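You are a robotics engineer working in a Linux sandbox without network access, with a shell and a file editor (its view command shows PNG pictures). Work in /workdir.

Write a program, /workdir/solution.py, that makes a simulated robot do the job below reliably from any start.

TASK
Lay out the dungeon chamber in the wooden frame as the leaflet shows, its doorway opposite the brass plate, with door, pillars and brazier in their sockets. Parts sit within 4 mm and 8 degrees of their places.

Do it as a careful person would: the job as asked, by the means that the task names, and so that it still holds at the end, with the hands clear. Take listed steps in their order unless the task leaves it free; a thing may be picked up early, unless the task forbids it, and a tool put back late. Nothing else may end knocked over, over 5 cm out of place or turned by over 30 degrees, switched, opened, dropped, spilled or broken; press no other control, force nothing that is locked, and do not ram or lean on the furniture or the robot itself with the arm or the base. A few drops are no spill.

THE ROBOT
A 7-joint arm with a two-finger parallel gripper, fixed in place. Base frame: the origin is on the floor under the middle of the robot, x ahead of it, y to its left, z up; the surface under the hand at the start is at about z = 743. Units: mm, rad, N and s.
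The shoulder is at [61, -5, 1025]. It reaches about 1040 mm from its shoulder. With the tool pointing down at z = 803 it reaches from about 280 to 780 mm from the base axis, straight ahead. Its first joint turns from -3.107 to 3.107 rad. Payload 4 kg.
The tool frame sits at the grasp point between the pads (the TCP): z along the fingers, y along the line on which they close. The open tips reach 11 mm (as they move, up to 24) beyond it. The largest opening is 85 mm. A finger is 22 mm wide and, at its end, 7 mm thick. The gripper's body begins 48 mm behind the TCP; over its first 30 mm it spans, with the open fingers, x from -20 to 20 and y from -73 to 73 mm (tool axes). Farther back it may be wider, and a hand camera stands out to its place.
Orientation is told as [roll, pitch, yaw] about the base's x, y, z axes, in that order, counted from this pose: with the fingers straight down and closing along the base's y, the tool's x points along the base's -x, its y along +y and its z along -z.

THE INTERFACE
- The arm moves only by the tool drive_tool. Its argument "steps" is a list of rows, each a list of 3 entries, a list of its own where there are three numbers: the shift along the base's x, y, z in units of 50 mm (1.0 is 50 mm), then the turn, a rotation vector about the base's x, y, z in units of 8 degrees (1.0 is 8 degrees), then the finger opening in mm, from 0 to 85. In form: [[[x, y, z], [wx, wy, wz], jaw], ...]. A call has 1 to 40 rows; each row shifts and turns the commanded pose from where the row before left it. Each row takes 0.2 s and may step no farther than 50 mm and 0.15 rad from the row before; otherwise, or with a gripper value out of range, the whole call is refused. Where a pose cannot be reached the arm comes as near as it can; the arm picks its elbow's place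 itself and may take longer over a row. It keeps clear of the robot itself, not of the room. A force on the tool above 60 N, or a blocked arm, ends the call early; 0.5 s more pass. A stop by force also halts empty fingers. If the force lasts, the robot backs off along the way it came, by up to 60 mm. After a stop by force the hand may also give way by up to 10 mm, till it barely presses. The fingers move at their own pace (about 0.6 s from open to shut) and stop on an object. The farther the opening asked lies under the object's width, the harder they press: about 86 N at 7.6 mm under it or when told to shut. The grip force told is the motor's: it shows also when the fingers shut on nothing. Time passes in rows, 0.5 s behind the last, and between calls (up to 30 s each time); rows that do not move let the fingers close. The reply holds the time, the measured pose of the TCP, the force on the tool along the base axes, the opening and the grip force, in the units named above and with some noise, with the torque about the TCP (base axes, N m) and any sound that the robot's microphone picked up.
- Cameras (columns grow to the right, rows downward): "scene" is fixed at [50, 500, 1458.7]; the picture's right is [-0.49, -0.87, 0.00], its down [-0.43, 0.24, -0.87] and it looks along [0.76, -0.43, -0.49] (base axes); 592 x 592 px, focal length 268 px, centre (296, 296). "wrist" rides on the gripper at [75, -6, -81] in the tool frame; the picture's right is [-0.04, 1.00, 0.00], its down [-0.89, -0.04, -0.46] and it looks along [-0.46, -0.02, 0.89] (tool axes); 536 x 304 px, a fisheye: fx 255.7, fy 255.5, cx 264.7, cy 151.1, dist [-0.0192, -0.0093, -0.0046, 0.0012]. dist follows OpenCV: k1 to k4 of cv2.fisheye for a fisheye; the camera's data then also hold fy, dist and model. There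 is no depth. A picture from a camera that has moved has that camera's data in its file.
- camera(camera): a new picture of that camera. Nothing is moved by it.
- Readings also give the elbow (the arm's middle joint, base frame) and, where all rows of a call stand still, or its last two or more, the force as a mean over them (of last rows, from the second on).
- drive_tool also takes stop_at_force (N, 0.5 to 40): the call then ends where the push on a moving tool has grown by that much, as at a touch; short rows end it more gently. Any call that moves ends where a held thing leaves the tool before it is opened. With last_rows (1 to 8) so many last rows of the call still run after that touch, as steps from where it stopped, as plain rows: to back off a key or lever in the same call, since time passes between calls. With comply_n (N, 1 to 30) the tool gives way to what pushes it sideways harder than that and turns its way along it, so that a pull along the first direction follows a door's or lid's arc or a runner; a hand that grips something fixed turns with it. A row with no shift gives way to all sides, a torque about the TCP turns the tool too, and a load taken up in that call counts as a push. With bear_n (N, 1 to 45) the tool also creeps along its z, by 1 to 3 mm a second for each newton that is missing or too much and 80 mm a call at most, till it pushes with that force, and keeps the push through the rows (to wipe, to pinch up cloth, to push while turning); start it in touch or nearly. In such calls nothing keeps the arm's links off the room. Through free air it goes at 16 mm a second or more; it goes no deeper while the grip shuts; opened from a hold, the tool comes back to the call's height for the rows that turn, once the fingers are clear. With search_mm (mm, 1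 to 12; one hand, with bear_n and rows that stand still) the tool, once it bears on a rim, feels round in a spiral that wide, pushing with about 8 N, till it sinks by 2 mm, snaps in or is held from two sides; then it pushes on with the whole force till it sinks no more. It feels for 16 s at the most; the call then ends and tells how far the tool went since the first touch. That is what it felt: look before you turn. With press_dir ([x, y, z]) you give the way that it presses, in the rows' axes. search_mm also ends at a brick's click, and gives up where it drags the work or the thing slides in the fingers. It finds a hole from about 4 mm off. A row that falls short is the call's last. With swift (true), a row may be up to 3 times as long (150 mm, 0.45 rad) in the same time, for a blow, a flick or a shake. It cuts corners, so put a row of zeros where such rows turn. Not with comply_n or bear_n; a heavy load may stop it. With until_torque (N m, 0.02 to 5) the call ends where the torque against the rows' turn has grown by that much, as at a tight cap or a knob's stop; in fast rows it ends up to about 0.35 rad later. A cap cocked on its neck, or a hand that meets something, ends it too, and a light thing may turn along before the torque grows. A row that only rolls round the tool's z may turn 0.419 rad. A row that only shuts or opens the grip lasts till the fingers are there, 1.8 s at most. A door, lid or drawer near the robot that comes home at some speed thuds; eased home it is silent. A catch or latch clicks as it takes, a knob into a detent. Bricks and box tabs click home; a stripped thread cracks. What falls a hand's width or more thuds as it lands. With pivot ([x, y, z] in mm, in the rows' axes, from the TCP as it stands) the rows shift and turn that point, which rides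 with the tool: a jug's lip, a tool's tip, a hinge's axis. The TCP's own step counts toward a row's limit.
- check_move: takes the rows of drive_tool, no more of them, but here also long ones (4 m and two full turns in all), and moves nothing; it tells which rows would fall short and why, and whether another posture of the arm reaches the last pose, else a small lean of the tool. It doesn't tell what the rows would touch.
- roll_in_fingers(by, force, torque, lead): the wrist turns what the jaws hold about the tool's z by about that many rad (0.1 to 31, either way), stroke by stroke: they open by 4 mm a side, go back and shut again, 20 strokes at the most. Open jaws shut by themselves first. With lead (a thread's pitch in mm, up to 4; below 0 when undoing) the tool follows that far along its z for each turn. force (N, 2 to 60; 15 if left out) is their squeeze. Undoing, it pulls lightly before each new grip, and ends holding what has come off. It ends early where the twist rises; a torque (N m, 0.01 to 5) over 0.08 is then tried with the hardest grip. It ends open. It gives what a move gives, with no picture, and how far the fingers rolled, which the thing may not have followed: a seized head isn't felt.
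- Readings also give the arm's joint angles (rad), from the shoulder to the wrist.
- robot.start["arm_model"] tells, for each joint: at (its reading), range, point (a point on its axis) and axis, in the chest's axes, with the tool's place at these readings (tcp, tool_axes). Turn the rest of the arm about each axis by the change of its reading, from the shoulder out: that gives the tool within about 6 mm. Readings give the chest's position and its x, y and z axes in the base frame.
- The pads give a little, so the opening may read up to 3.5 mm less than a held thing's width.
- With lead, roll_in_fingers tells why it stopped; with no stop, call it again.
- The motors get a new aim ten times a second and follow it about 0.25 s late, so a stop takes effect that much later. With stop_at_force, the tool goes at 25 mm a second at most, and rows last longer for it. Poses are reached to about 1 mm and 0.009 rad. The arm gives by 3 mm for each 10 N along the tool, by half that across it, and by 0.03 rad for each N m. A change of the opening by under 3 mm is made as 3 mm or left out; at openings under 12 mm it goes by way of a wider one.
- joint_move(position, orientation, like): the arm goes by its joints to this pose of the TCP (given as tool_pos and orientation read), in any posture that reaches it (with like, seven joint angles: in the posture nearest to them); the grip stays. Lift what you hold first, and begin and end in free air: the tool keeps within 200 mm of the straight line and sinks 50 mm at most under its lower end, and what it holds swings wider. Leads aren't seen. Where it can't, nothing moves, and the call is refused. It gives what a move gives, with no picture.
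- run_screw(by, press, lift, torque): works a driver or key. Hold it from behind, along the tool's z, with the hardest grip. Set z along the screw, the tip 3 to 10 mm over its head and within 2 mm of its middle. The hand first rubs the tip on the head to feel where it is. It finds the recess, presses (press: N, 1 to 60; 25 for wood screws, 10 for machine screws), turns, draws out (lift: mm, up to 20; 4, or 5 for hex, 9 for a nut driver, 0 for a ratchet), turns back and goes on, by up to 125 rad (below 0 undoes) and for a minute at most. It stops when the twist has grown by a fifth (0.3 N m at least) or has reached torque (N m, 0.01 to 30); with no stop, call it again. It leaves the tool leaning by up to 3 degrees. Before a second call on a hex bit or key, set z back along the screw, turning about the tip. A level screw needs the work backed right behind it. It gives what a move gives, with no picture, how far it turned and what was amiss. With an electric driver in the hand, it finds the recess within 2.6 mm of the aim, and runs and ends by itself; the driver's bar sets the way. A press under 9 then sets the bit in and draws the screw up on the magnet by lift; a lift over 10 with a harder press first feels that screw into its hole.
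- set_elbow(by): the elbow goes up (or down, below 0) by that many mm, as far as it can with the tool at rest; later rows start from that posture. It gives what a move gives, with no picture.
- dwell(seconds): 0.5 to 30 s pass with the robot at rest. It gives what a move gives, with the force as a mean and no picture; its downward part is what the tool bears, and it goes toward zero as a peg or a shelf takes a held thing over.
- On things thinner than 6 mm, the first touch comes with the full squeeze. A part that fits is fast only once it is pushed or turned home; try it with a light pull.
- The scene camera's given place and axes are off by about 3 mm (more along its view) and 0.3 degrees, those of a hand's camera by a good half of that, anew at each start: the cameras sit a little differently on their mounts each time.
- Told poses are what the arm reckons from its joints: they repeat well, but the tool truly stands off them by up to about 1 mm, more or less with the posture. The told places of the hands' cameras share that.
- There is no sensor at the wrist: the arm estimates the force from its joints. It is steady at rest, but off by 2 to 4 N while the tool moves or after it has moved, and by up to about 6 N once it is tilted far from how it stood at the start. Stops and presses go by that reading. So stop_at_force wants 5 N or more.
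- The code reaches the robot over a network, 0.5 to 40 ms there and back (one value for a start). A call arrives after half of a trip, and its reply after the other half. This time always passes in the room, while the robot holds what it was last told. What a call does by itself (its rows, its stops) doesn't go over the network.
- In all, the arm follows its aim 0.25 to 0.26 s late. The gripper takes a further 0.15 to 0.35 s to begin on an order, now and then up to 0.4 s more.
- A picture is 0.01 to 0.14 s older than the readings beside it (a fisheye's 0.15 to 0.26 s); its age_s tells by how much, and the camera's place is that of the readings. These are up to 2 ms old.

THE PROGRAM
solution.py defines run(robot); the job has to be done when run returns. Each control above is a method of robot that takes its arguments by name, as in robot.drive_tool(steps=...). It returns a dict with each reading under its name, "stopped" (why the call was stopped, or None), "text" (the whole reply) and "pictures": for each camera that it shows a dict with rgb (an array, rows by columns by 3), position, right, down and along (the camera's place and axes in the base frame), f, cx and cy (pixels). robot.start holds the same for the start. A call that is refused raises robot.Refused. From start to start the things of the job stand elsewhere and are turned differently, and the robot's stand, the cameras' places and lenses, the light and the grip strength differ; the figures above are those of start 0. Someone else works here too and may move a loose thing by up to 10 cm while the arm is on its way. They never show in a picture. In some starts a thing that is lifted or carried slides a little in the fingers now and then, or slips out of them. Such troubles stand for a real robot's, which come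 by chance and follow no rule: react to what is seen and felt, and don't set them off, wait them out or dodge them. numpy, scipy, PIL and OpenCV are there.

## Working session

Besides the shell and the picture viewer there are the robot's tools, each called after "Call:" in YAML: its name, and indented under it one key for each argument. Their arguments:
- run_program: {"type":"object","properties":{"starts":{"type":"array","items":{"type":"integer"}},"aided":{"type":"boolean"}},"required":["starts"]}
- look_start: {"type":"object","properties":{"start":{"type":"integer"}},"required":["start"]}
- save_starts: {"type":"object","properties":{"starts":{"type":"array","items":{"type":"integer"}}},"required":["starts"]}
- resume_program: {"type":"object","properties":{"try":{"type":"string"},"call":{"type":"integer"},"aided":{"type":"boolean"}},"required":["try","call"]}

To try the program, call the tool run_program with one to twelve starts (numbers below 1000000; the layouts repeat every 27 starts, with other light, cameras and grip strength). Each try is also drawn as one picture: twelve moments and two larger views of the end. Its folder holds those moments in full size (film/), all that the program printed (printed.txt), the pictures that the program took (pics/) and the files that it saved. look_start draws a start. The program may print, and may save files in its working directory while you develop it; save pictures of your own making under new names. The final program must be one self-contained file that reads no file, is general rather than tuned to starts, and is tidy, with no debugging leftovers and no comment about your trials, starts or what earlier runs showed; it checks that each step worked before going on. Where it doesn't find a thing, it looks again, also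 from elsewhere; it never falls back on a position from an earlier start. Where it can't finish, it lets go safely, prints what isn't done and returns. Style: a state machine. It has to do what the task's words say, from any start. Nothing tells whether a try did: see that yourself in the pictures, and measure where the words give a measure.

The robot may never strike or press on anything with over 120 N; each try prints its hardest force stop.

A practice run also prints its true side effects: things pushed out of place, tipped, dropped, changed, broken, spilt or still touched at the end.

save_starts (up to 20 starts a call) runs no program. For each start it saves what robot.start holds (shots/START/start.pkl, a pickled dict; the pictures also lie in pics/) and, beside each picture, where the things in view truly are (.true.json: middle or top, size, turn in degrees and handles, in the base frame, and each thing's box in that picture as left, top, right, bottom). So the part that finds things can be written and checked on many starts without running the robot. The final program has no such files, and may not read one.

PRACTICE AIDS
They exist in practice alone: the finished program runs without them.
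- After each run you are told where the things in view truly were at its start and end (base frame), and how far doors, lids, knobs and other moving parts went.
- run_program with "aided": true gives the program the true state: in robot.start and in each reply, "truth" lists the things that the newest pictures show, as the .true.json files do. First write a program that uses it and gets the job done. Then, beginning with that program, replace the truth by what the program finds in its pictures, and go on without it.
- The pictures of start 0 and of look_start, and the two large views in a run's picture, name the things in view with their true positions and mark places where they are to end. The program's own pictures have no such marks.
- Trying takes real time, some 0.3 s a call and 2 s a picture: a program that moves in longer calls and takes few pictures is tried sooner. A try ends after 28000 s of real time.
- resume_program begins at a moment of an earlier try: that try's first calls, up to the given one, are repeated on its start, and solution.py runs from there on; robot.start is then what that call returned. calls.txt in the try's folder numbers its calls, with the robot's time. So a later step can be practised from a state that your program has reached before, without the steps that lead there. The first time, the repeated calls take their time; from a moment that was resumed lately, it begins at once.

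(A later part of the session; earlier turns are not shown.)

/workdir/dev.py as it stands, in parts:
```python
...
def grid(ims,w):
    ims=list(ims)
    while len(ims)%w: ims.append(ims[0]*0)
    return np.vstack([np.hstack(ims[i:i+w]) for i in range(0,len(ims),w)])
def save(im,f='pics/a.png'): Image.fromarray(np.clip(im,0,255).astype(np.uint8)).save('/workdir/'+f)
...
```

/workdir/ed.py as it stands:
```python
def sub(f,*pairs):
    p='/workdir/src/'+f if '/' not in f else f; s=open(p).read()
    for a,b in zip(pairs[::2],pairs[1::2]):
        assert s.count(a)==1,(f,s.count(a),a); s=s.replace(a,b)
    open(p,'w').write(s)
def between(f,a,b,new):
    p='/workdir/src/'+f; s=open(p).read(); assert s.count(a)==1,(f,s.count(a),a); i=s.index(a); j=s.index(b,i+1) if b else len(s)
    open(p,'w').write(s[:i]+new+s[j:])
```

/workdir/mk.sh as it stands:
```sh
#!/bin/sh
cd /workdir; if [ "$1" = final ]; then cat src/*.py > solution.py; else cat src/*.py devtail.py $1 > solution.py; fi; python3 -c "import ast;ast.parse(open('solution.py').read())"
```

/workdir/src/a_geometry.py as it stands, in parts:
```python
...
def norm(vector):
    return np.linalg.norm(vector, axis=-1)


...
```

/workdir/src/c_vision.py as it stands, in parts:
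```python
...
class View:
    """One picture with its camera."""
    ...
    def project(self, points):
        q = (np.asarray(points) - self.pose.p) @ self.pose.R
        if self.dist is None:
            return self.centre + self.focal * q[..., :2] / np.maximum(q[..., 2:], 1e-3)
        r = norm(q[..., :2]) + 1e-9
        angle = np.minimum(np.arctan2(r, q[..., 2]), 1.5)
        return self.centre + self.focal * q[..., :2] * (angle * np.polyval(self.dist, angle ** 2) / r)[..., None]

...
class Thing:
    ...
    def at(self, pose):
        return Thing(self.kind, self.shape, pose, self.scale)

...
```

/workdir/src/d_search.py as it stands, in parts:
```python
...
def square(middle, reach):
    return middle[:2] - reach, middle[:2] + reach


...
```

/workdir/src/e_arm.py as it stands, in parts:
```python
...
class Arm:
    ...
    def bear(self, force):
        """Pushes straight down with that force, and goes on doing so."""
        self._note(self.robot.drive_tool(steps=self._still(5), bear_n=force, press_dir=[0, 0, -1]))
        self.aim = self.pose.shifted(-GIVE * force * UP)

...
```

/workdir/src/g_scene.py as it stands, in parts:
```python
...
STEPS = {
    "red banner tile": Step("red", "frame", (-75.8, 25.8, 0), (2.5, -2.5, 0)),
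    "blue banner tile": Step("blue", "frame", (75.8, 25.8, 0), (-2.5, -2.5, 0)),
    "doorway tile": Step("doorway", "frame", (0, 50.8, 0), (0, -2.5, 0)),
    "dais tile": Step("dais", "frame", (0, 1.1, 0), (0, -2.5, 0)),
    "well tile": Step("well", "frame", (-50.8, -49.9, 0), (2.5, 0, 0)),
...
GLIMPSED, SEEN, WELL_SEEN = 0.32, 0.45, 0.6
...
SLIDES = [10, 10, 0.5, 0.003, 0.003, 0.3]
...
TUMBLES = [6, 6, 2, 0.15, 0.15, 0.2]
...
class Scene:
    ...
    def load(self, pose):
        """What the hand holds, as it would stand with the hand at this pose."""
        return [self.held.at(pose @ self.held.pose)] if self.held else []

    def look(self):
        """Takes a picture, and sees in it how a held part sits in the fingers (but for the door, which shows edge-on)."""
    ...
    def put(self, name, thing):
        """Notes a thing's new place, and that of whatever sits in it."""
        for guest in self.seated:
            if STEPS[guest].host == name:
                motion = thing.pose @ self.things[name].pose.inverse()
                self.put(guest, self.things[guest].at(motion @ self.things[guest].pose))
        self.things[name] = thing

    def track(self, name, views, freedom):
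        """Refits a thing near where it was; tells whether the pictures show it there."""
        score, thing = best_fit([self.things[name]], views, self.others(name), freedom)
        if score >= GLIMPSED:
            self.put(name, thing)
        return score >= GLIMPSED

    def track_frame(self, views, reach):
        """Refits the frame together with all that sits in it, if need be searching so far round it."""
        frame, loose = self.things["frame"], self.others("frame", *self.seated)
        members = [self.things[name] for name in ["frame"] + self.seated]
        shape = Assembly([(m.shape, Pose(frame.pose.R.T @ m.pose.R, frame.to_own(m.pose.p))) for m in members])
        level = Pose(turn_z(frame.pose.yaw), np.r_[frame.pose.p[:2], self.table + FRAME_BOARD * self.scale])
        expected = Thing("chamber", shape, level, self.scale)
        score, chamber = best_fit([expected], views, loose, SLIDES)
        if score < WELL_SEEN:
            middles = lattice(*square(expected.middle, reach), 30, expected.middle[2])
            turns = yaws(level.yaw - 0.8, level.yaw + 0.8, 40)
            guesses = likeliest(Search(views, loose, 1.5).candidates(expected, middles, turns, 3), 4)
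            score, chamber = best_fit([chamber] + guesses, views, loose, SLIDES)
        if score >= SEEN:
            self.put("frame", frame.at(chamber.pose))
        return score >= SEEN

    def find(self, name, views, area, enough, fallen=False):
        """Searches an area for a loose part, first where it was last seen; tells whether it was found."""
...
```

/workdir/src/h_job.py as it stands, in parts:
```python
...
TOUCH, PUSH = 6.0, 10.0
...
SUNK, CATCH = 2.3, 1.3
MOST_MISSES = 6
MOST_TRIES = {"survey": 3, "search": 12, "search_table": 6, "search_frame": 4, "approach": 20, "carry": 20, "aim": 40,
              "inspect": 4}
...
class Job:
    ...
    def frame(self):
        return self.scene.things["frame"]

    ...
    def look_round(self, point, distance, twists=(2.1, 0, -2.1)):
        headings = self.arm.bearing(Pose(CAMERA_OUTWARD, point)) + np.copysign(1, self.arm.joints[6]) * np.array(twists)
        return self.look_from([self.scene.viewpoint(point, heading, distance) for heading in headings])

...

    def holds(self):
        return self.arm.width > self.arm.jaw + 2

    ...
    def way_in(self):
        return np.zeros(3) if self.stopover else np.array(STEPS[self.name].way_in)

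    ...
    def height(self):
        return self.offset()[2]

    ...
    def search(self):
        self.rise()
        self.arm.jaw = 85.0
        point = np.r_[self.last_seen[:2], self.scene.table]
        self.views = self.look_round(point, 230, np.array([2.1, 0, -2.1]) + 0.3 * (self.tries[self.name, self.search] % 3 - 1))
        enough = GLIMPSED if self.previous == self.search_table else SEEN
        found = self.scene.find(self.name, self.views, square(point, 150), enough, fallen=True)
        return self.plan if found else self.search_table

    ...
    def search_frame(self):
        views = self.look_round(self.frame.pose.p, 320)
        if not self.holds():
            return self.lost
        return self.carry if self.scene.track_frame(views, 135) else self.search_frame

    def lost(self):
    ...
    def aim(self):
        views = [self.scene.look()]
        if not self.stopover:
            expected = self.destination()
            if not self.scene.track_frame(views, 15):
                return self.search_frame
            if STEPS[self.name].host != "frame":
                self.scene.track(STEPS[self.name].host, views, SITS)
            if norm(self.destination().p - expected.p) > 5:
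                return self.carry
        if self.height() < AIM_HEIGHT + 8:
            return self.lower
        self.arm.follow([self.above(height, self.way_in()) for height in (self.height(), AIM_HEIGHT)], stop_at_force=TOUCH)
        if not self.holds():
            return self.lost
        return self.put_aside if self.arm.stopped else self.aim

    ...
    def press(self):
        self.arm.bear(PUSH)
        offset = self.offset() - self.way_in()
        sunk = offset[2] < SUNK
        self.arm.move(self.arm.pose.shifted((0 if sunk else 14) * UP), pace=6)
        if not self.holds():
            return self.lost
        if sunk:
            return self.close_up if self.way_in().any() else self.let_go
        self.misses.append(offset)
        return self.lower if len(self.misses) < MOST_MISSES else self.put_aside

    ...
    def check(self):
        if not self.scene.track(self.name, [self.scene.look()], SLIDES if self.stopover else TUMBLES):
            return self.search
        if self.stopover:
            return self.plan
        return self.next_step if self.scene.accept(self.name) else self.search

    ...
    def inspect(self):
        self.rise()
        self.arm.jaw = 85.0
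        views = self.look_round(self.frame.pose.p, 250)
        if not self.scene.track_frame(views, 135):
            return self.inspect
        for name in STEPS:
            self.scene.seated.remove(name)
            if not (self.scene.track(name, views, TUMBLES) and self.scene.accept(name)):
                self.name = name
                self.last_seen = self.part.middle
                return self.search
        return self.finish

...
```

```bash
cd /workdir && grep -h "see frame" runs/01[3489]_start*/trace.txt runs/02*_start*/trace.txt | awk '{print $3,$4}' | sort | uniq -c | awk '{printf "%s%s:%s ",substr($2,1,1),$3,$1}'; echo; cat > t7.py <<'E'
import re,glob,numpy as np,collections,sys
np.set_printoptions(precision=2,suppress=True,linewidth=200)
D=collections.defaultdict(list)
for f in [f for a in sys.argv[1:] for f in sorted(glob.glob(f'runs/{a}_start*/trace.txt'))]:
    for l in open(f):
        m=re.match(r'([A-Z_]+) \[(.*?)\]',l)
        if m: st=m.group(1)
        m=re.match(r'\s+see (.*?) True q([\d.]+) .*err \[(.*?)\] yaw (\S+) tilt (\d+)/(\d+)',l)
        if m and int(m.group(6))<2 and st in('APPROACH','TAKE','AIM','CHECK','INSPECT'):
            n=m.group(1); n='tile' if 'tile' in n else n.split()[-1]
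            D[st,n].append(np.array((m.group(2)+' '+m.group(3)+' '+m.group(4)).split(),float))
for k in sorted(D): a=np.array(D[k]); print(k,len(a),'qmin',a[:,0].min(),'mean',a.mean(0),'sd',a.std(0)[1:],'max',np.abs(a).max(0)[1:])
E
python3 t7.py 018 019 02?
```

```text
Fq0.14:1 Fq0.15:1 Fq0.26:1 Fq0.28:1 Tq0.50:2 Tq0.52:4 Tq0.53:4 Tq0.54:5 Tq0.55:7 Tq0.56:7 Tq0.57:5 Tq0.58:7 Tq0.59:3 Tq0.60:11 Tq0.61:13 Tq0.62:18 Tq0.63:21 Tq0.64:22 Tq0.65:20 Tq0.66:32 Tq0.67:30 Tq0.68:32 Tq0.69:28 Tq0.70:33 Tq0.71:26 Tq0.72:21 Tq0.73:21 Tq0.74:11 Tq0.75:14 Tq0.76:10 Tq0.77:14 Tq0.78:13 Tq0.79:2 Tq0.80:3 Tq0.81:2 Tq0.82:1 
('AIM', 'frame') 110 qmin 0.5 mean [ 0.66 -0.07  0.12  0.27 -0.19] sd [0.89 0.67 0.69 0.33] max [2.6 2.3 2.3 0.9]
('AIM', 'tile') 26 qmin 0.61 mean [ 0.73 -0.32 -0.24  0.08 -0.05] sd [0.67 0.63 0.89 0.33] max [1.5 1.3 2.4 0.6]
('APPROACH', 'brazier') 5 qmin 0.62 mean [ 0.7  -0.54  0.2  -0.72 -0.5 ] sd [0.62 0.65 0.37 1.08] max [1.3 1.  1.  1.6]
('APPROACH', 'door') 17 qmin 0.47 mean [ 0.65 -0.29 -0.06 -0.05  0.07] sd [0.5  0.57 0.33 0.73] max [1.2 1.4 0.7 2. ]
('APPROACH', 'pillar') 11 qmin 0.52 mean [ 0.59 -0.55 -0.41 -0.05  0.08] sd [0.72 0.68 0.26 1.24] max [2.1 1.6 0.4 2.4]
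('APPROACH', 'tile') 50 qmin 0.61 mean [ 0.75 -0.26 -0.01 -0.17 -0.06] sd [0.51 0.59 0.43 0.32] max [1.6 1.3 0.9 0.8]
('CHECK', 'brazier') 4 qmin 0.68 mean [ 0.73 -0.45  0.5  -0.78 -0.53] sd [0.54 0.46 0.23 3.03] max [1.3 1.1 1.  4. ]
('CHECK', 'door') 10 qmin 0.43 mean [ 0.71 -0.04 -0.38  0.35 -0.18] sd [0.97 0.87 0.54 0.74] max [2.1 1.8 1.3 1.3]
('CHECK', 'pillar') 10 qmin 0.54 mean [ 0.71 -0.33  0.03  0.08 -0.02] sd [0.59 0.64 0.66 0.78] max [1.4 1.1 1.1 1.3]
('CHECK', 'tile') 46 qmin 0.59 mean [ 0.74 -0.18 -0.08 -0.36 -0.02] sd [0.53 0.6  0.7  0.33] max [1.4 1.5 1.5 1. ]
('INSPECT', 'brazier') 2 qmin 0.53 mean [ 0.55  0.4   0.15 -1.2  -2.4 ] sd [0.1  0.35 0.7  1.7 ] max [0.5 0.5 1.9 4.1]
('INSPECT', 'door') 2 qmin 0.7 mean [ 0.73 -0.15  0.45 -0.15  0.35] sd [0.35 0.15 0.15 0.15] max [0.5 0.6 0.3 0.5]
('INSPECT', 'frame') 2 qmin 0.62 mean [ 0.63  0.75  0.5  -0.25 -0.35] sd [0.85 0.3  0.25 0.35] max [1.6 0.8 0.5 0.7]
('INSPECT', 'pillar') 4 qmin 0.68 mean [ 0.7  -0.3   0.15 -0.23  0.08] sd [0.27 0.47 0.08 0.64] max [0.6 0.9 0.3 1.1]
('INSPECT', 'tile') 12 qmin 0.71 mean [ 0.78 -0.11  0.12 -0.64 -0.07] sd [0.28 0.47 0.27 0.4 ] max [0.6 0.9 1.1 0.6]
('TAKE', 'brazier') 5 qmin 0.78 mean [ 0.81 -0.64  0.04 -0.8   0.5 ] sd [0.73 0.4  0.34 0.37] max [1.6 0.6 1.2 1.1]
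('TAKE', 'door') 17 qmin 0.62 mean [ 0.76 -0.19 -0.06  0.04 -0.1 ] sd [0.67 0.58 0.32 0.33] max [1.4 1.6 0.7 0.8]
('TAKE', 'pillar') 11 qmin 0.65 mean [ 0.7  -0.7  -0.2  -0.01  0.07] sd [0.69 0.51 0.24 0.49] max [2.5 1.  0.4 0.9]
('TAKE', 'tile') 50 qmin 0.71 mean [ 0.8  -0.3   0.02 -0.13 -0.03] sd [0.58 0.55 0.39 0.28] max [1.5 1.3 0.8 0.6]
```

```bash
cd /workdir && cat > t1.py <<'E'
from dev import *
ims=[]
for d in sorted(glob.glob('shots/*/start.pkl'),key=lambda p:int(p.split('/')[1]))[:12]:
    s=pickle.load(open(d,'rb')); v=View(s['pictures']['scene']); im=v.rgb.astype(np.uint8).copy()
    for (x0,y0,x1,y1),col in (((385,-335,755,455),(255,0,0)),):
        cv2.polylines(im,[v.project([(x0,y0,741),(x1,y0,741),(x1,y1,741),(x0,y1,741)]).astype(np.int32)],True,col,1)
    ims.append(im[230:510,120:470])
save(grid(ims,4))
E
python3 t1.py
```

```text
(no output)
```

View /workdir/pics/a.png

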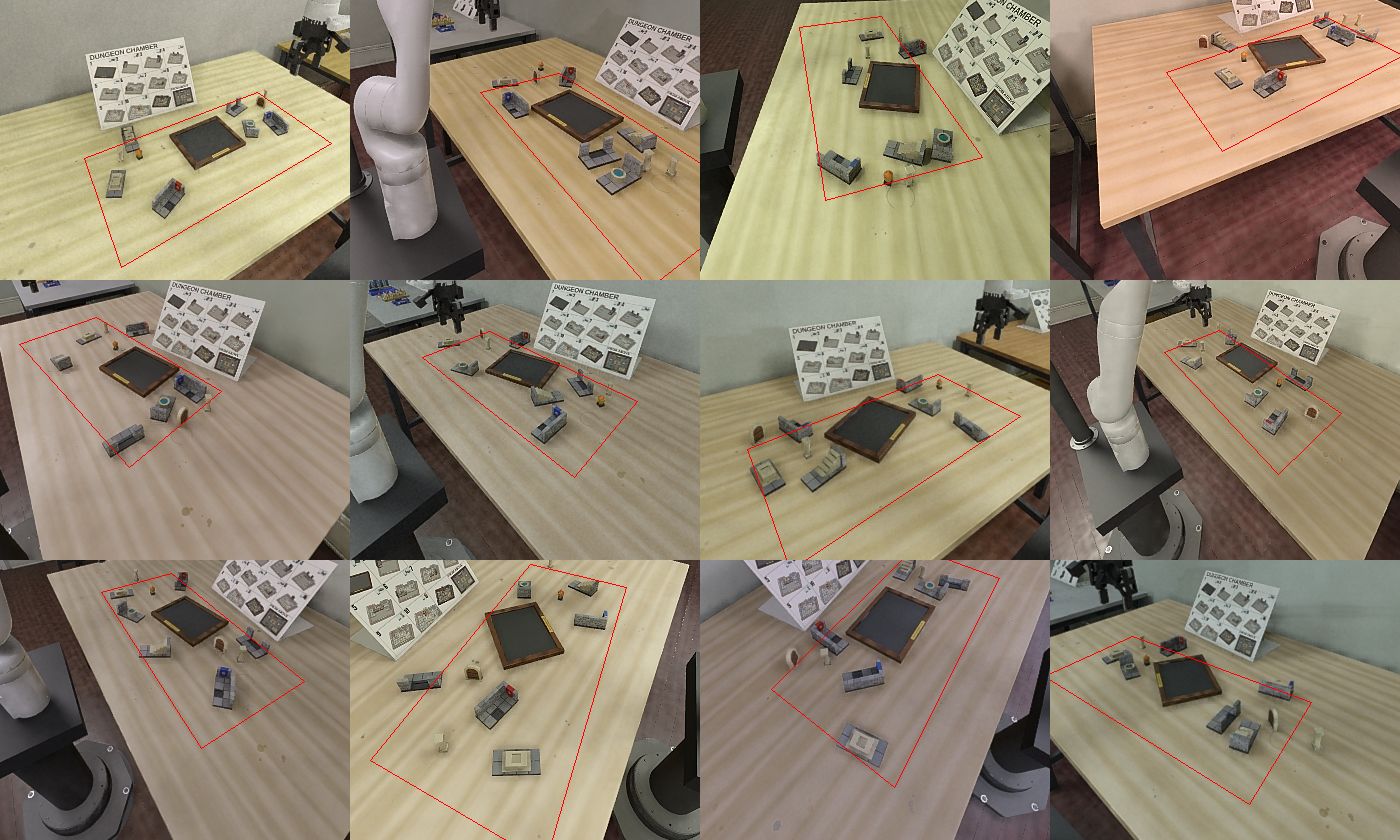

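```bash
cd /workdir && cat > e1.py <<'E'
from ed import *
sub('g_scene.py','def track_frame(self, views, reach):','def track_frame(self, views, reach, enough):','''        if score >= SEEN:
            self.put("frame", frame.at(chamber.pose))
        return score >= SEEN
''','''        if score >= enough:
            self.put("frame", frame.at(chamber.pose))
        return score >= enough

    def track_loose_parts(self, views, point, reach):
        """Brings the places of the loose parts round a point up to date."""
        for name, part in list(self.things.items()):
            if name in STEPS and name not in self.seated and norm(part.middle - point) < reach:
                if not self.track(name, views, SLIDES) and not self.find(name, views, square(point, reach), SEEN, True):
                    self.things[name] = part
''')
sub('h_job.py','''    def holds(self):''','''    def sees_frame(self, views, reach):
        """Tracks the frame. A faint match will do only where repeated searches have found no better one."""
        searches = self.tries[self.name, self.search_frame] + self.tries[self.name, self.inspect]
        return self.scene.track_frame(views, reach, SEEN if searches < 2 else GLIMPSED)

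    def holds(self):''',
'''        views = self.look_round(self.frame.pose.p, 320)
        if not self.holds():
            return self.lost
        return self.carry if self.scene.track_frame(views, 135) else self.search_frame
''','''        views = self.look_round(self.frame.pose.p, 300 + 20 * self.tries[self.name, self.search_frame])
        if self.scene.held and not self.holds():
            return self.lost
        if not self.sees_frame(views, 135):
            return self.search_frame
        return self.carry if self.scene.held else self.search
''','if not self.scene.track_frame(views, 15):','if not self.sees_frame(views, 15):','if not self.scene.track_frame(views, 135):','if not self.sees_frame(views, 135):',
'''        if not self.scene.track(self.name, [self.scene.look()], SLIDES if self.stopover else TUMBLES):
            return self.search
''','''        views = [self.scene.look()]
        if not (self.stopover or self.sees_frame(views, 15)):
            return self.search_frame
        if not self.scene.track(self.name, views, SLIDES if self.stopover else TUMBLES):
            return self.search
''','''        enough = GLIMPSED if self.previous''','''        if self.previous == self.take:
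            self.scene.track_loose_parts(self.views, point, 180)
        enough = GLIMPSED if self.previous''',
'''        self.arm.bear(PUSH)
        offset = self.offset() - self.way_in()
        sunk = offset[2] < SUNK
''','''        touch = self.offset() - self.way_in()
        self.arm.bear(PUSH)
        sunk = self.height() < SUNK
''','self.misses.append(offset)','self.misses.append(touch)','"search_frame": 4','"search_frame": 6')
E
python3 e1.py; ./mk.sh; cp -r src bak/src_023
```

```text
(no output)
```

Call:
run_program:
  starts: [28,32,37,38,58,62]
  aided: true

```text
start 28: the program ran to its end; ended at 425 s after 240 calls; force stops 0; side effects: none; picture: runs/023_start28/film.png
truly, at the start (base frame, mm): terrain frame middle [611.0, 159.0, 745.0], turned -80.0 degrees; red banner tile middle [741.0, 382.0, 759.0], turned -47.0 degrees; blue banner tile middle [446.0, 290.0, 759.0], turned 1.0 degrees; doorway tile middle [536.0, -43.0, 759.0], turned -7.0 degrees; dais tile middle [501.0, 487.0, 749.0], turned -19.0 degrees; well tile middle [525.0, -125.0, 759.0], turned -178.0 degrees; stair tile middle [684.0, -34.0, 759.0], turned -95.0 degrees; arched door middle [620.0, 437.0, 766.0], turned -95.0 degrees; stone pillar middle [656.0, -175.0, 765.0], turned -79.0 degrees; stone pillar middle [613.0, -133.0, 765.0], turned -95.0 degrees; brazier middle [704.0, 536.0, 759.0], turned -87.0 degrees
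truly, at the end (base frame, mm): terrain frame middle [611.0, 159.0, 745.0], turned -80.0 degrees; red banner tile middle [624.0, 242.0, 772.0], turned -80.0 degrees; blue banner tile middle [651.0, 85.0, 772.0], turned -80.0 degrees; doorway tile middle [664.0, 168.0, 772.0], turned -80.0 degrees; dais tile middle [612.0, 159.0, 762.0], turned 100.0 degrees; well tile middle [550.0, 203.0, 772.0], turned -81.0 degrees; stair tile middle [568.0, 99.0, 772.0], turned -80.0 degrees; arched door middle [678.0, 171.0, 783.0], turned -80.0 degrees; stone pillar middle [636.0, 96.0, 782.0], turned 10.0 degrees; stone pillar middle [613.0, 226.0, 782.0], turned 10.0 degrees; brazier middle [612.0, 159.0, 794.0], turned -80.0 degrees; leaflet middle [942.0, 129.0, 865.0], turned -90.0 degrees
The chamber is laid out.
{'approach': 10, 'miss': 3} cpu 55

start 32: the program ran to its end; ended at 585 s after 216 calls; force stops 0; side effects: crypt blue is still touched; picture: runs/023_start32/film.png
truly, at the start (base frame, mm): terrain frame middle [640.0, 82.0, 742.0], turned -75.0 degrees; red banner tile middle [790.0, 251.0, 756.0], turned -84.0 degrees; blue banner tile middle [469.0, -192.0, 756.0], turned -91.0 degrees; doorway tile middle [701.0, -147.0, 756.0], turned -120.0 degrees; dais tile middle [546.0, 498.0, 746.0], turned -32.0 degrees; well tile middle [472.0, 251.0, 756.0], turned 110.0 degrees; stair tile middle [568.0, -104.0, 756.0], turned 149.0 degrees; arched door middle [698.0, 429.0, 763.0], turned -100.0 degrees; stone pillar middle [740.0, -243.0, 762.0], turned -68.0 degrees; stone pillar middle [650.0, 324.0, 762.0], turned -74.0 degrees; brazier middle [667.0, -251.0, 756.0], turned -114.0 degrees
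truly, at the end (base frame, mm): terrain frame middle [640.0, 82.0, 742.0], turned -75.0 degrees; red banner tile middle [645.0, 165.0, 768.0], turned -74.0 degrees; blue banner tile middle [509.0, -171.0, 790.0], turned -51.0 degrees; doorway tile middle [701.0, -147.0, 756.0], turned -120.0 degrees; dais tile middle [546.0, 498.0, 746.0], turned -32.0 degrees; well tile middle [472.0, 251.0, 756.0], turned 110.0 degrees; stair tile middle [568.0, -104.0, 756.0], turned 149.0 degrees; arched door middle [698.0, 429.0, 763.0], turned -100.0 degrees; stone pillar middle [740.0, -243.0, 762.0], turned -68.0 degrees; stone pillar middle [650.0, 324.0, 762.0], turned -74.0 degrees; brazier middle [667.0, -251.0, 756.0], turned -114.0 degrees; leaflet middle [936.0, -29.0, 873.0], turned -82.0 degrees
Not done: blue banner tile, doorway tile, dais tile, well tile, stair tile, door, left pillar, right pillar, brazier
{'approach': 21, 'lost': 2, 'search': 6, 'search_table': 1} cpu 592

start 37: the program ran to its end; ended at 468 s after 248 calls; force stops 0; side effects: none; picture: runs/023_start37/film.png
truly, at the start (base frame, mm): terrain frame middle [618.0, 85.0, 752.0], turned -88.0 degrees; red banner tile middle [735.0, 255.0, 766.0], turned -94.0 degrees; blue banner tile middle [578.0, 301.0, 766.0], turned 137.0 degrees; doorway tile middle [524.0, -203.0, 766.0], turned 16.0 degrees; dais tile middle [487.0, 431.0, 755.0], turned 10.0 degrees; well tile middle [579.0, -118.0, 766.0], turned -2.0 degrees; stair tile middle [713.0, -164.0, 766.0], turned -86.0 degrees; arched door middle [769.0, 368.0, 772.0], turned -58.0 degrees; stone pillar middle [641.0, -171.0, 771.0], turned -94.0 degrees; stone pillar middle [693.0, 316.0, 771.0],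 turned -47.0 degrees; brazier middle [669.0, -362.0, 766.0], turned -104.0 degrees
truly, at the end (base frame, mm): terrain frame middle [618.0, 85.0, 752.0], turned -88.0 degrees; red banner tile middle [642.0, 166.0, 778.0], turned -88.0 degrees; blue banner tile middle [648.0, 6.0, 778.0], turned -88.0 degrees; doorway tile middle [672.0, 87.0, 778.0], turned -88.0 degrees; dais tile middle [619.0, 86.0, 768.0], turned 92.0 degrees; well tile middle [563.0, 137.0, 778.0], turned -88.0 degrees; stair tile middle [566.0, 30.0, 778.0], turned -88.0 degrees; arched door middle [687.0, 87.0, 789.0], turned -88.0 degrees; stone pillar middle [635.0, 19.0, 788.0], turned -178.0 degrees; stone pillar middle [630.0, 152.0, 788.0], turned 2.0 degrees; brazier middle [619.0, 86.0, 801.0], turned -88.0 degrees; leaflet middle [952.0, 62.0, 882.0], turned -84.0 degrees
The chamber is laid out.
{'approach': 11, 'miss': 1} cpu 85

start 38: the program ran to its end; ended at 433 s after 227 calls; force stops 0; side effects: none; picture: runs/023_start38/film.png
truly, at the start (base frame, mm): terrain frame middle [632.0, 52.0, 750.0], turned -127.0 degrees; red banner tile middle [755.0, 220.0, 763.0], turned -100.0 degrees; blue banner tile middle [738.0, -227.0, 763.0], turned -172.0 degrees; doorway tile middle [549.0, -161.0, 763.0], turned -179.0 degrees; dais tile middle [598.0, 359.0, 753.0], turned -14.0 degrees; well tile middle [562.0, 244.0, 763.0], turned -117.0 degrees; stair tile middle [529.0, -239.0, 763.0], turned -170.0 degrees; arched door middle [603.0, -279.0, 769.0], turned -132.0 degrees; stone pillar middle [703.0, 338.0, 768.0], turned -107.0 degrees; stone pillar middle [598.0, -399.0, 768.0], turned -140.0 degrees; brazier middle [626.0, 227.0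, 763.0], turned -110.0 degrees
truly, at the end (base frame, mm): terrain frame middle [633.0, 52.0, 750.0], turned -127.0 degrees; red banner tile middle [698.0, 97.0, 775.0], turned -127.0 degrees; blue banner tile middle [608.0, -23.0, 775.0], turned -127.0 degrees; doorway tile middle [673.0, 22.0, 775.0], turned -127.0 degrees; dais tile middle [634.0, 52.0, 765.0], turned 53.0 degrees; well tile middle [623.0, 122.0, 775.0], turned -127.0 degrees; stair tile middle [564.0, 42.0, 775.0], turned -127.0 degrees; arched door middle [684.0, 14.0, 785.0], turned -127.0 degrees; stone pillar middle [606.0, -6.0, 784.0], turned -37.0 degrees; stone pillar middle [681.0, 94.0, 784.0], turned -37.0 degrees; brazier middle [634.0, 52.0, 796.0], turned -126.0 degrees; leaflet middle [975.0, 97.0, 866.0], turned -100.0 degrees
The chamber is laid out.
{'approach': 10} cpu 90

start 58: the program ran to its end; ended at 743 s after 286 calls; force stops 0; side effects: none; picture: runs/023_start58/film.png
truly, at the start (base frame, mm): terrain frame middle [638.0, -52.0, 750.0], turned -85.0 degrees; red banner tile middle [809.0, 176.0, 763.0], turned -112.0 degrees; blue banner tile middle [680.0, -262.0, 763.0], turned -1.0 degrees; doorway tile middle [420.0, -259.0, 763.0], turned 172.0 degrees; dais tile middle [626.0, 292.0, 754.0], turned 1.0 degrees; well tile middle [572.0, -252.0, 763.0], turned 28.0 degrees; stair tile middle [459.0, 203.0, 763.0], turned -93.0 degrees; arched door middle [573.0, -330.0, 770.0], turned -173.0 degrees; stone pillar middle [715.0, 290.0, 769.0], turned -99.0 degrees; stone pillar middle [660.0, -351.0, 769.0], turned -132.0 degrees; brazier middle [661.0, 134.0, 763.0], turned -138.0 degrees; leaflet middle [898.0, -139.0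, 866.0], turned -83.0 degrees
truly, at the end (base frame, mm): terrain frame middle [638.0, -52.0, 750.0], turned -85.0 degrees; red banner tile middle [656.0, 26.0, 775.0], turned -85.0 degrees; blue banner tile middle [669.0, -125.0, 775.0], turned -85.0 degrees; doorway tile middle [688.0, -47.0, 775.0], turned -85.0 degrees; dais tile middle [638.0, -53.0, 766.0], turned -85.0 degrees; well tile middle [572.0, -252.0, 763.0], turned 28.0 degrees; stair tile middle [460.0, 205.0, 763.0], turned -93.0 degrees; arched door middle [573.0, -330.0, 770.0], turned -173.0 degrees; stone pillar middle [715.0, 290.0, 769.0], turned -99.0 degrees; stone pillar middle [660.0, -351.0, 769.0], turned -132.0 degrees; brazier middle [661.0, 134.0, 763.0], turned -138.0 degrees
Not done: well tile, stair tile, door, left pillar, right pillar, brazier
{'approach': 20, 'lost': 3, 'search': 15} cpu 211

start 62: the program ran to its end; ended at 454 s after 239 calls; force stops 0; side effects: none; picture: runs/023_start62/film.png
truly, at the start (base frame, mm): terrain frame middle [625.0, 89.0, 750.0], turned -79.0 degrees; red banner tile middle [743.0, 336.0, 763.0], turned -40.0 degrees; blue banner tile middle [531.0, -238.0, 763.0], turned -43.0 degrees; doorway tile middle [730.0, -146.0, 763.0], turned -94.0 degrees; dais tile middle [463.0, 401.0, 753.0], turned -13.0 degrees; well tile middle [440.0, 230.0, 763.0], turned -64.0 degrees; stair tile middle [433.0, -1.0, 763.0], turned -30.0 degrees; arched door middle [627.0, -102.0, 770.0], turned -74.0 degrees; stone pillar middle [573.0, 490.0, 769.0], turned -44.0 degrees; stone pillar middle [654.0, -173.0, 769.0], turned -118.0 degrees; brazier middle [587.0, 333.0, 763.0], turned -95.0 degrees
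truly, at the end (base frame, mm): terrain frame middle [626.0, 89.0, 750.0], turned -79.0 degrees; red banner tile middle [637.0, 171.0, 776.0], turned -79.0 degrees; blue banner tile middle [667.0, 16.0, 776.0], turned -79.0 degrees; doorway tile middle [678.0, 99.0, 776.0], turned -79.0 degrees; dais tile middle [626.0, 89.0, 766.0], turned -79.0 degrees; well tile middle [564.0, 130.0, 776.0], turned -79.0 degrees; stair tile middle [584.0, 28.0, 776.0], turned -79.0 degrees; arched door middle [692.0, 101.0, 787.0], turned -79.0 degrees; stone pillar middle [652.0, 27.0, 786.0], turned -169.0 degrees; stone pillar middle [627.0, 156.0, 786.0], turned 11.0 degrees; brazier middle [626.0, 90.0, 798.0], turned -79.0 degrees; leaflet middle [935.0, 26.0, 871.0], turned -94.0 degrees
The chamber is laid out.
{'approach': 10, 'miss': 3} cpu 86
```

```bash
cd /workdir && ls && wc -l src/*.py && cat ts.sh tr.sh mk.sh
```

```text
ba.pkl
ba.py
bak
calib0.py
col.pkl
colstat.py
det.py
dev.py
devtail.py
dims.json
dims.py
e1.py
ed.py
extra.py
fing.py
fr.py
leaf.py
leaf2.py
mk.sh
mkres.py
mont.py
mot.py
pics
replay.py
runs
shots
solution.py
src
start0
stats.py
t1.py
t2.py
t3.py
t4.py
t5.py
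t6.py
t7.py
t_ins.py
tab.py
tomo.py
tr.sh
ts.sh
util.py
  226 src/a_geometry.py
  124 src/b_shapes.py
  251 src/c_vision.py
  179 src/d_search.py
  134 src/e_arm.py
  131 src/f_grasps.py
  223 src/g_scene.py
  367 src/h_job.py
 1635 total
#!/bin/sh
./tr.sh $1 "${2:-.}" 400 | grep -E "^(SEARCH|PLAN|PRESS|INSPECT|PUT|LOST|GIVE|Trace)" | sed -E 's/hold \[[^]]*\]//; s/ q \[[^]]*\]//; s/ F \[.*//; s/see [a-z ]*//; s/stopover None//; s/ banner//; s/ tile//' | cut -c1-120
#!/bin/sh
# tr.sh RUN [from-pattern] : compact trace
awk -v p="${2:-.}" '$0~p{f=1} f' runs/$1/trace.txt | grep -v -E "move|jaw|held q0.00" | awk '/^[A-Z]/{printf "\n%s",$0; next}{printf " |%s",$0}' | sed -E 's/  */ /g; s/ d \[[^]]*\] \[[^]]*\]//g; s/ t [0-9]+ cpu/ cpu/; s/ misses$//' | cut -c1-${3:-200}
#!/bin/sh
cd /workdir; if [ "$1" = final ]; then cat src/*.py > solution.py; else cat src/*.py devtail.py $1 > solution.py; fi; python3 -c "import ast;ast.parse(open('solution.py').read())"
```

```bash
cd /workdir && cat src/h_job.py
```

```text
# ---------------------------------------------------------------- the job

SURVEY = [(560, -280, 0.1), (560, 60, 0.1), (560, 400, 0.1),
          (670, 450, 0.42), (690, 200, 0.42), (690, -80, 0.42), (670, -330, 0.42)]
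TRAVEL_HEIGHT, AIM_HEIGHT = 92.0, 18.0
TOUCH, PUSH = 6.0, 10.0
SQUEEZE = 7.0
SUNK, CATCH = 2.3, 1.3
MOST_MISSES = 6
MOST_TRIES = {"survey": 3, "search": 12, "search_table": 6, "search_frame": 6, "approach": 20, "carry": 20, "aim": 40,
              "inspect": 4}


def next_try(misses):
    """How far beside the aim a part is most likely to drop in, given the offsets at which it did not."""
    offsets = lattice((-4, -4), (4, 4), 0.5, 0)
    odds = np.exp(-(norm(offsets) / 2) ** 2)
    for miss in misses:
        odds[np.abs(offsets - miss)[:, :2].max(1) < CATCH] *= 0.05
    return offsets[((np.abs(offsets[:, None] - offsets).max(2) < CATCH) @ odds).argmax()]


class Job:
    """A state machine: each state is a method that does one thing, checks it, and returns the next state."""

    def __init__(self, robot):
        self.robot = robot
        self.arm = Arm(robot)
        self.scene = Scene(self.arm)
        self.tries, self.misses, self.blocked_spots = Counter(), [], []
        self.views, self.close_views, self.rough_frame = [], [], None
        self.name = self.grasp = self.seat = self.stopover = self.last_seen = self.previous = None

    def run(self):
        state = self.survey
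        while state:
            self.tries[self.name, state] += 1
            if self.tries[self.name, state] > MOST_TRIES.get(state.__name__, np.inf):
                state = self.give_up
            try:
                state, self.previous = state(), state
            except self.robot.Refused as refusal:
                print("A move was refused:", refusal)
                state = None if state == self.give_up else self.give_up

    # Helpers of the states.

    @property
    def part(self):
        return self.scene.things[self.name]

    @property
    def frame(self):
        return self.scene.things["frame"]

    def raised(self, pose):
        """The pose, lifted so that the hand and its load pass over everything on the table."""
        moving = hand(pose, self.arm.jaw) + self.scene.load(pose)
        return pose.shifted(UP * max(0, self.scene.table + TRAVEL_HEIGHT * self.scene.scale - lowest(moving)))

    def rise(self):
        goal = self.raised(self.arm.pose)
        return norm(goal.p - self.arm.pose.p) < 3 or self.arm.move(goal, pace=20)

    def travel(self, goal):
        if not self.rise():
            return False
        way = self.arm.line(self.arm.eased(self.raised(goal)))
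        return self.arm.follow([self.raised(self.arm.eased(pose)) for pose in way])

    def look_from(self, poses):
        views = []
        for pose in poses:
            self.travel(pose)
            if self.scene.held and not self.holds():
                break
            views.append(self.scene.look())
        return views

    def look_round(self, point, distance, twists=(2.1, 0, -2.1)):
        headings = self.arm.bearing(Pose(CAMERA_OUTWARD, point)) + np.copysign(1, self.arm.joints[6]) * np.array(twists)
        return self.look_from([self.scene.viewpoint(point, heading, distance) for heading in headings])

    def look_everywhere(self, shift):
        self.arm.set_jaw(85)
        poses = []
        for x, y, lean in SURVEY:
            R = hand_axes(np.arctan2(y, x), lean)
            poses.append(Pose(R, [x, y + shift, self.scene.table + 330] - R @ self.scene.camera.p))
        return self.look_from(poses)

    def sees_frame(self, views, reach):
        """Tracks the frame. A faint match will do only where repeated searches have found no better one."""
        searches = self.tries[self.name, self.search_frame] + self.tries[self.name, self.inspect]
        return self.scene.track_frame(views, reach, SEEN if searches < 2 else GLIMPSED)

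    def holds(self):
        return self.arm.width > self.arm.jaw + 2

    def destination(self):
        return self.stopover or self.scene.seats(self.name)[self.seat]

    def above(self, height, aside=(0, 0, 0)):
        """The hand's pose that holds the part so high over its destination, and so far beside it in the frame's axes."""
        return (self.destination() @ self.scene.held.pose.inverse()).shifted(height * UP + self.frame.pose.R @ aside)

    def way_in(self):
        return np.zeros(3) if self.stopover else np.array(STEPS[self.name].way_in)

    def offset(self):
        """Where the held part stands from its destination, in the frame's axes."""
        return (self.arm.pose(self.scene.held.pose.p) - self.destination().p) @ self.frame.pose.R

    def height(self):
        return self.offset()[2]

    def planner(self, part):
        """A planner that knows some free spots in easy reach, where the part can be put down for a moment."""
        others = self.scene.others(self.name)
        spots = lattice((440, -280), (700, 400), 20, self.scene.table)
        room = np.min([thing.distance(spots + 5 * UP) for thing in others], 0) - part.radius
        merit = np.minimum(room, 55) - 0.03 * norm(spots - part.pose.p) - 0.2 * (norm(spots[:, :2]) - 640).clip(0)
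        chosen = []
        for spot in spots[np.argsort(-merit)]:
            if len(chosen) < 4 and all(norm(spot - other) > 100 for other in chosen + self.blocked_spots):
                chosen.append(spot)
        return Planner(self.arm, self.scene.table, others, self.scene.seats(self.name), chosen)

    def parking(self):
        part = self.scene.held.at(self.destination())
        return self.planner(part).parking(part, self.grasp) or self.stopover

    # States that get to know the table.

    def survey(self):
        self.views = self.look_everywhere(30 * (self.tries[None, self.survey] - 1))
        return self.find_frame

    def find_frame(self):
        rough = spot_frame(self.views, self.scene.table + FRAME_BOARD, (0.95, 1.03))
        if rough is None:
            return self.survey
        self.close_views = self.look_round(rough.pose.p, 240)
        score, self.rough_frame, _ = measure_frame(rough, self.close_views + views_of(rough.middle, self.views, 3), 18)
        return self.feel_mat if score >= SEEN else self.survey

    def feel_mat(self):
        frame = self.rough_frame
        touching = Pose(hand_axes(wrap(2 * frame.pose.yaw + np.pi) / 2), frame.pose.p + tip_reach(0) * UP)
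        self.travel(touching)
        self.close_views.append(self.scene.look())
        self.arm.set_jaw(0)
        self.arm.move(touching.shifted(-35 * UP), pace=3, stop_at_force=TOUCH)
        if not self.arm.stopped:
            return self.survey
        frame.pose.p[2] = self.arm.pose.p[2] - tip_reach(0)
        self.arm.move(self.arm.pose.shifted(10 * UP))
        self.close_views.append(self.scene.look())
        score, frame, mount = measure_frame(frame, self.close_views + views_of(frame.middle, self.views, 3), 0)
        frame = with_plate_in_front(frame, self.close_views, []) if score >= SEEN else None
        if frame is None:
            return self.survey
        self.scene.adopt_frame(frame, mount, self.close_views, self.views)
        return self.find_parts

    def find_parts(self):
        views = self.look_from([Pose(hand_axes(0, 0.75), [700, 0, self.scene.table + 330])])
        views.append(View(self.robot.start["pictures"]["scene"]))
        if leaflet := find_leaflet(views, self.frame, self.scene.table):
            self.scene.things["leaflet"] = leaflet
        for name in sorted(STEPS, key=lambda name: STEPS[name].kind == "pillar"):
            self.scene.find(name, self.views + self.close_views[:3], TABLE_AREA, GLIMPSED)
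        return self.next_step

    # States that look for what is not where it was.

    def search(self):
        self.rise()
        self.arm.jaw = 85.0
        point = np.r_[self.last_seen[:2], self.scene.table]
        self.views = self.look_round(point, 230, np.array([2.1, 0, -2.1]) + 0.3 * (self.tries[self.name, self.search] % 3 - 1))
        if self.previous == self.take:
            self.scene.track_loose_parts(self.views, point, 180)
        enough = GLIMPSED if self.previous == self.search_table else SEEN
        found = self.scene.find(self.name, self.views, square(point, 150), enough, fallen=True)
        return self.plan if found else self.search_table

    def search_table(self):
        views = self.views + self.look_everywhere(30 * (self.tries[self.name, self.search_table] - 2))
        if not self.scene.find(self.name, views, TABLE_AREA, GLIMPSED, fallen=True):
            return self.search_table
        self.last_seen = self.part.middle
        return self.search

    def search_frame(self):
        views = self.look_round(self.frame.pose.p, 300 + 20 * self.tries[self.name, self.search_frame])
        if self.scene.held and not self.holds():
            return self.lost
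        if not self.sees_frame(views, 135):
            return self.search_frame
        return self.carry if self.scene.held else self.search

    def lost(self):
        self.last_seen, self.scene.held = self.arm.pose(self.scene.held.middle), None
        self.rise()
        return self.search

    # States that fetch a part.

    def next_step(self):
        self.name, self.views = next((name for name in STEPS if name not in self.scene.seated), None), []
        if self.name is None:
            return self.inspect
        return self.plan if self.name in self.scene.things else self.search_table

    def plan(self):
        if self.scene.accept(self.name):
            return self.next_step
        planner = self.planner(self.part)
        self.stopover, self.last_seen, self.misses = None, self.part.middle, []
        if choice := planner.direct(self.part):
            self.grasp, self.seat = choice
        elif choice := planner.stopover(self.part):
            self.grasp, self.stopover = choice
        return self.approach if choice else self.search

    def approach(self):
        planned = self.part
        goal = planned.pose @ self.grasp.hold
        self.rise()
        self.arm.jaw = self.grasp.opening
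        if not self.travel(goal.shifted(-40 * goal.R[:, 2])):
            return self.plan
        if not self.scene.find(self.name, [self.scene.look()], square(planned.middle, 125), GLIMPSED):
            return self.search
        return self.take if apart(planned, self.part.pose) < 5 else self.plan

    def take(self):
        planned = self.part
        goal = planned.pose @ self.grasp.hold
        there = self.arm.follow([goal.shifted(-40 * goal.R[:, 2]), goal], stop_at_force=TOUCH)
        if not (there and self.scene.track(self.name, [self.scene.look()], SLIDES) and apart(planned, self.part.pose) < 4):
            self.arm.back_off()
            return self.search
        off = (self.arm.pose.inverse() @ self.part.pose)(self.grasp.hold.p)
        self.arm.set_jaw(self.grasp.width - SQUEEZE)
        if not self.holds() or self.arm.width > self.grasp.width + 3:
            return self.let_go
        self.scene.held = self.scene.things.pop(self.name).at(self.grasp.hold.inverse().shifted(off * [1, 0, 1]))
        return self.carry

    def carry(self):
        arrived = self.travel(self.above(0))
        if not self.holds():
            return self.lost
        return self.aim if arrived else self.carry

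    # States that put it in place.

    def aim(self):
        views = [self.scene.look()]
        if not self.stopover:
            expected = self.destination()
            if not self.sees_frame(views, 15):
                return self.search_frame
            if STEPS[self.name].host != "frame":
                self.scene.track(STEPS[self.name].host, views, SITS)
            if norm(self.destination().p - expected.p) > 5:
                return self.carry
        if self.height() < AIM_HEIGHT + 8:
            return self.lower
        self.arm.follow([self.above(height, self.way_in()) for height in (self.height(), AIM_HEIGHT)], stop_at_force=TOUCH)
        if not self.holds():
            return self.lost
        return self.put_aside if self.arm.stopped else self.aim

    def lower(self):
        aside = self.way_in() + next_try(self.misses)
        if self.arm.move(self.above(max(self.height() - 7, 8), aside), stop_at_force=TOUCH):
            self.arm.move(self.above(-12, aside), pace=2, stop_at_force=TOUCH)
        if not self.holds():
            return self.lost
        if not self.arm.stopped or self.height() > 12:
            return self.put_aside
        return self.let_go if self.stopover else self.press

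    def press(self):
        touch = self.offset() - self.way_in()
        self.arm.bear(PUSH)
        sunk = self.height() < SUNK
        self.arm.move(self.arm.pose.shifted((0 if sunk else 14) * UP), pace=6)
        if not self.holds():
            return self.lost
        if sunk:
            return self.close_up if self.way_in().any() else self.let_go
        self.misses.append(touch)
        return self.lower if len(self.misses) < MOST_MISSES else self.put_aside

    def close_up(self):
        self.arm.follow([self.arm.pose.shifted(2 * UP), self.above(2)], pace=2, stop_at_force=TOUCH)
        self.arm.move(self.arm.pose.shifted(-12 * UP), pace=2, stop_at_force=PUSH)
        return self.let_go if self.holds() else self.lost

    def put_aside(self):
        """The part does not go down as expected: it is set on the table, to be seen and taken anew."""
        self.rise()
        if not self.holds():
            return self.lost
        if self.stopover:
            self.blocked_spots.append(self.stopover.p)
        self.stopover, self.misses = self.parking(), []
        return self.carry

    def let_go(self):
        if self.scene.held:
            there = self.destination().shifted(self.frame.pose.R @ (self.offset() * [1, 1, 0]))
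            self.scene.things[self.name], self.scene.held = self.scene.held.at(there), None
        self.last_seen = self.part.middle
        self.arm.set_jaw(self.grasp.opening)
        self.arm.back_off()
        return self.check

    def check(self):
        views = [self.scene.look()]
        if not (self.stopover or self.sees_frame(views, 15)):
            return self.search_frame
        if not self.scene.track(self.name, views, SLIDES if self.stopover else TUMBLES):
            return self.search
        if self.stopover:
            return self.plan
        return self.next_step if self.scene.accept(self.name) else self.search

    # Last states.

    def inspect(self):
        self.rise()
        self.arm.jaw = 85.0
        views = self.look_round(self.frame.pose.p, 250)
        if not self.sees_frame(views, 135):
            return self.inspect
        for name in STEPS:
            self.scene.seated.remove(name)
            if not (self.scene.track(name, views, TUMBLES) and self.scene.accept(name)):
                self.name = name
                self.last_seen = self.part.middle
                return self.search
        return self.finish

    def finish(self):
        self.travel(self.arm.pose.shifted(80 * UP))
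        print("The chamber is laid out.")

    def give_up(self):
        missing = [name for name in STEPS if name not in self.scene.seated]
        print("Not done:", ", ".join(missing) or "the last check of the chamber")
        if self.scene.held and self.holds():
            self.stopover = self.parking()
            self.travel(self.above(0))
            self.arm.move(self.above(-12), stop_at_force=TOUCH)
            self.let_go()
        self.rise()


def run(robot):
    Job(robot).run()
```

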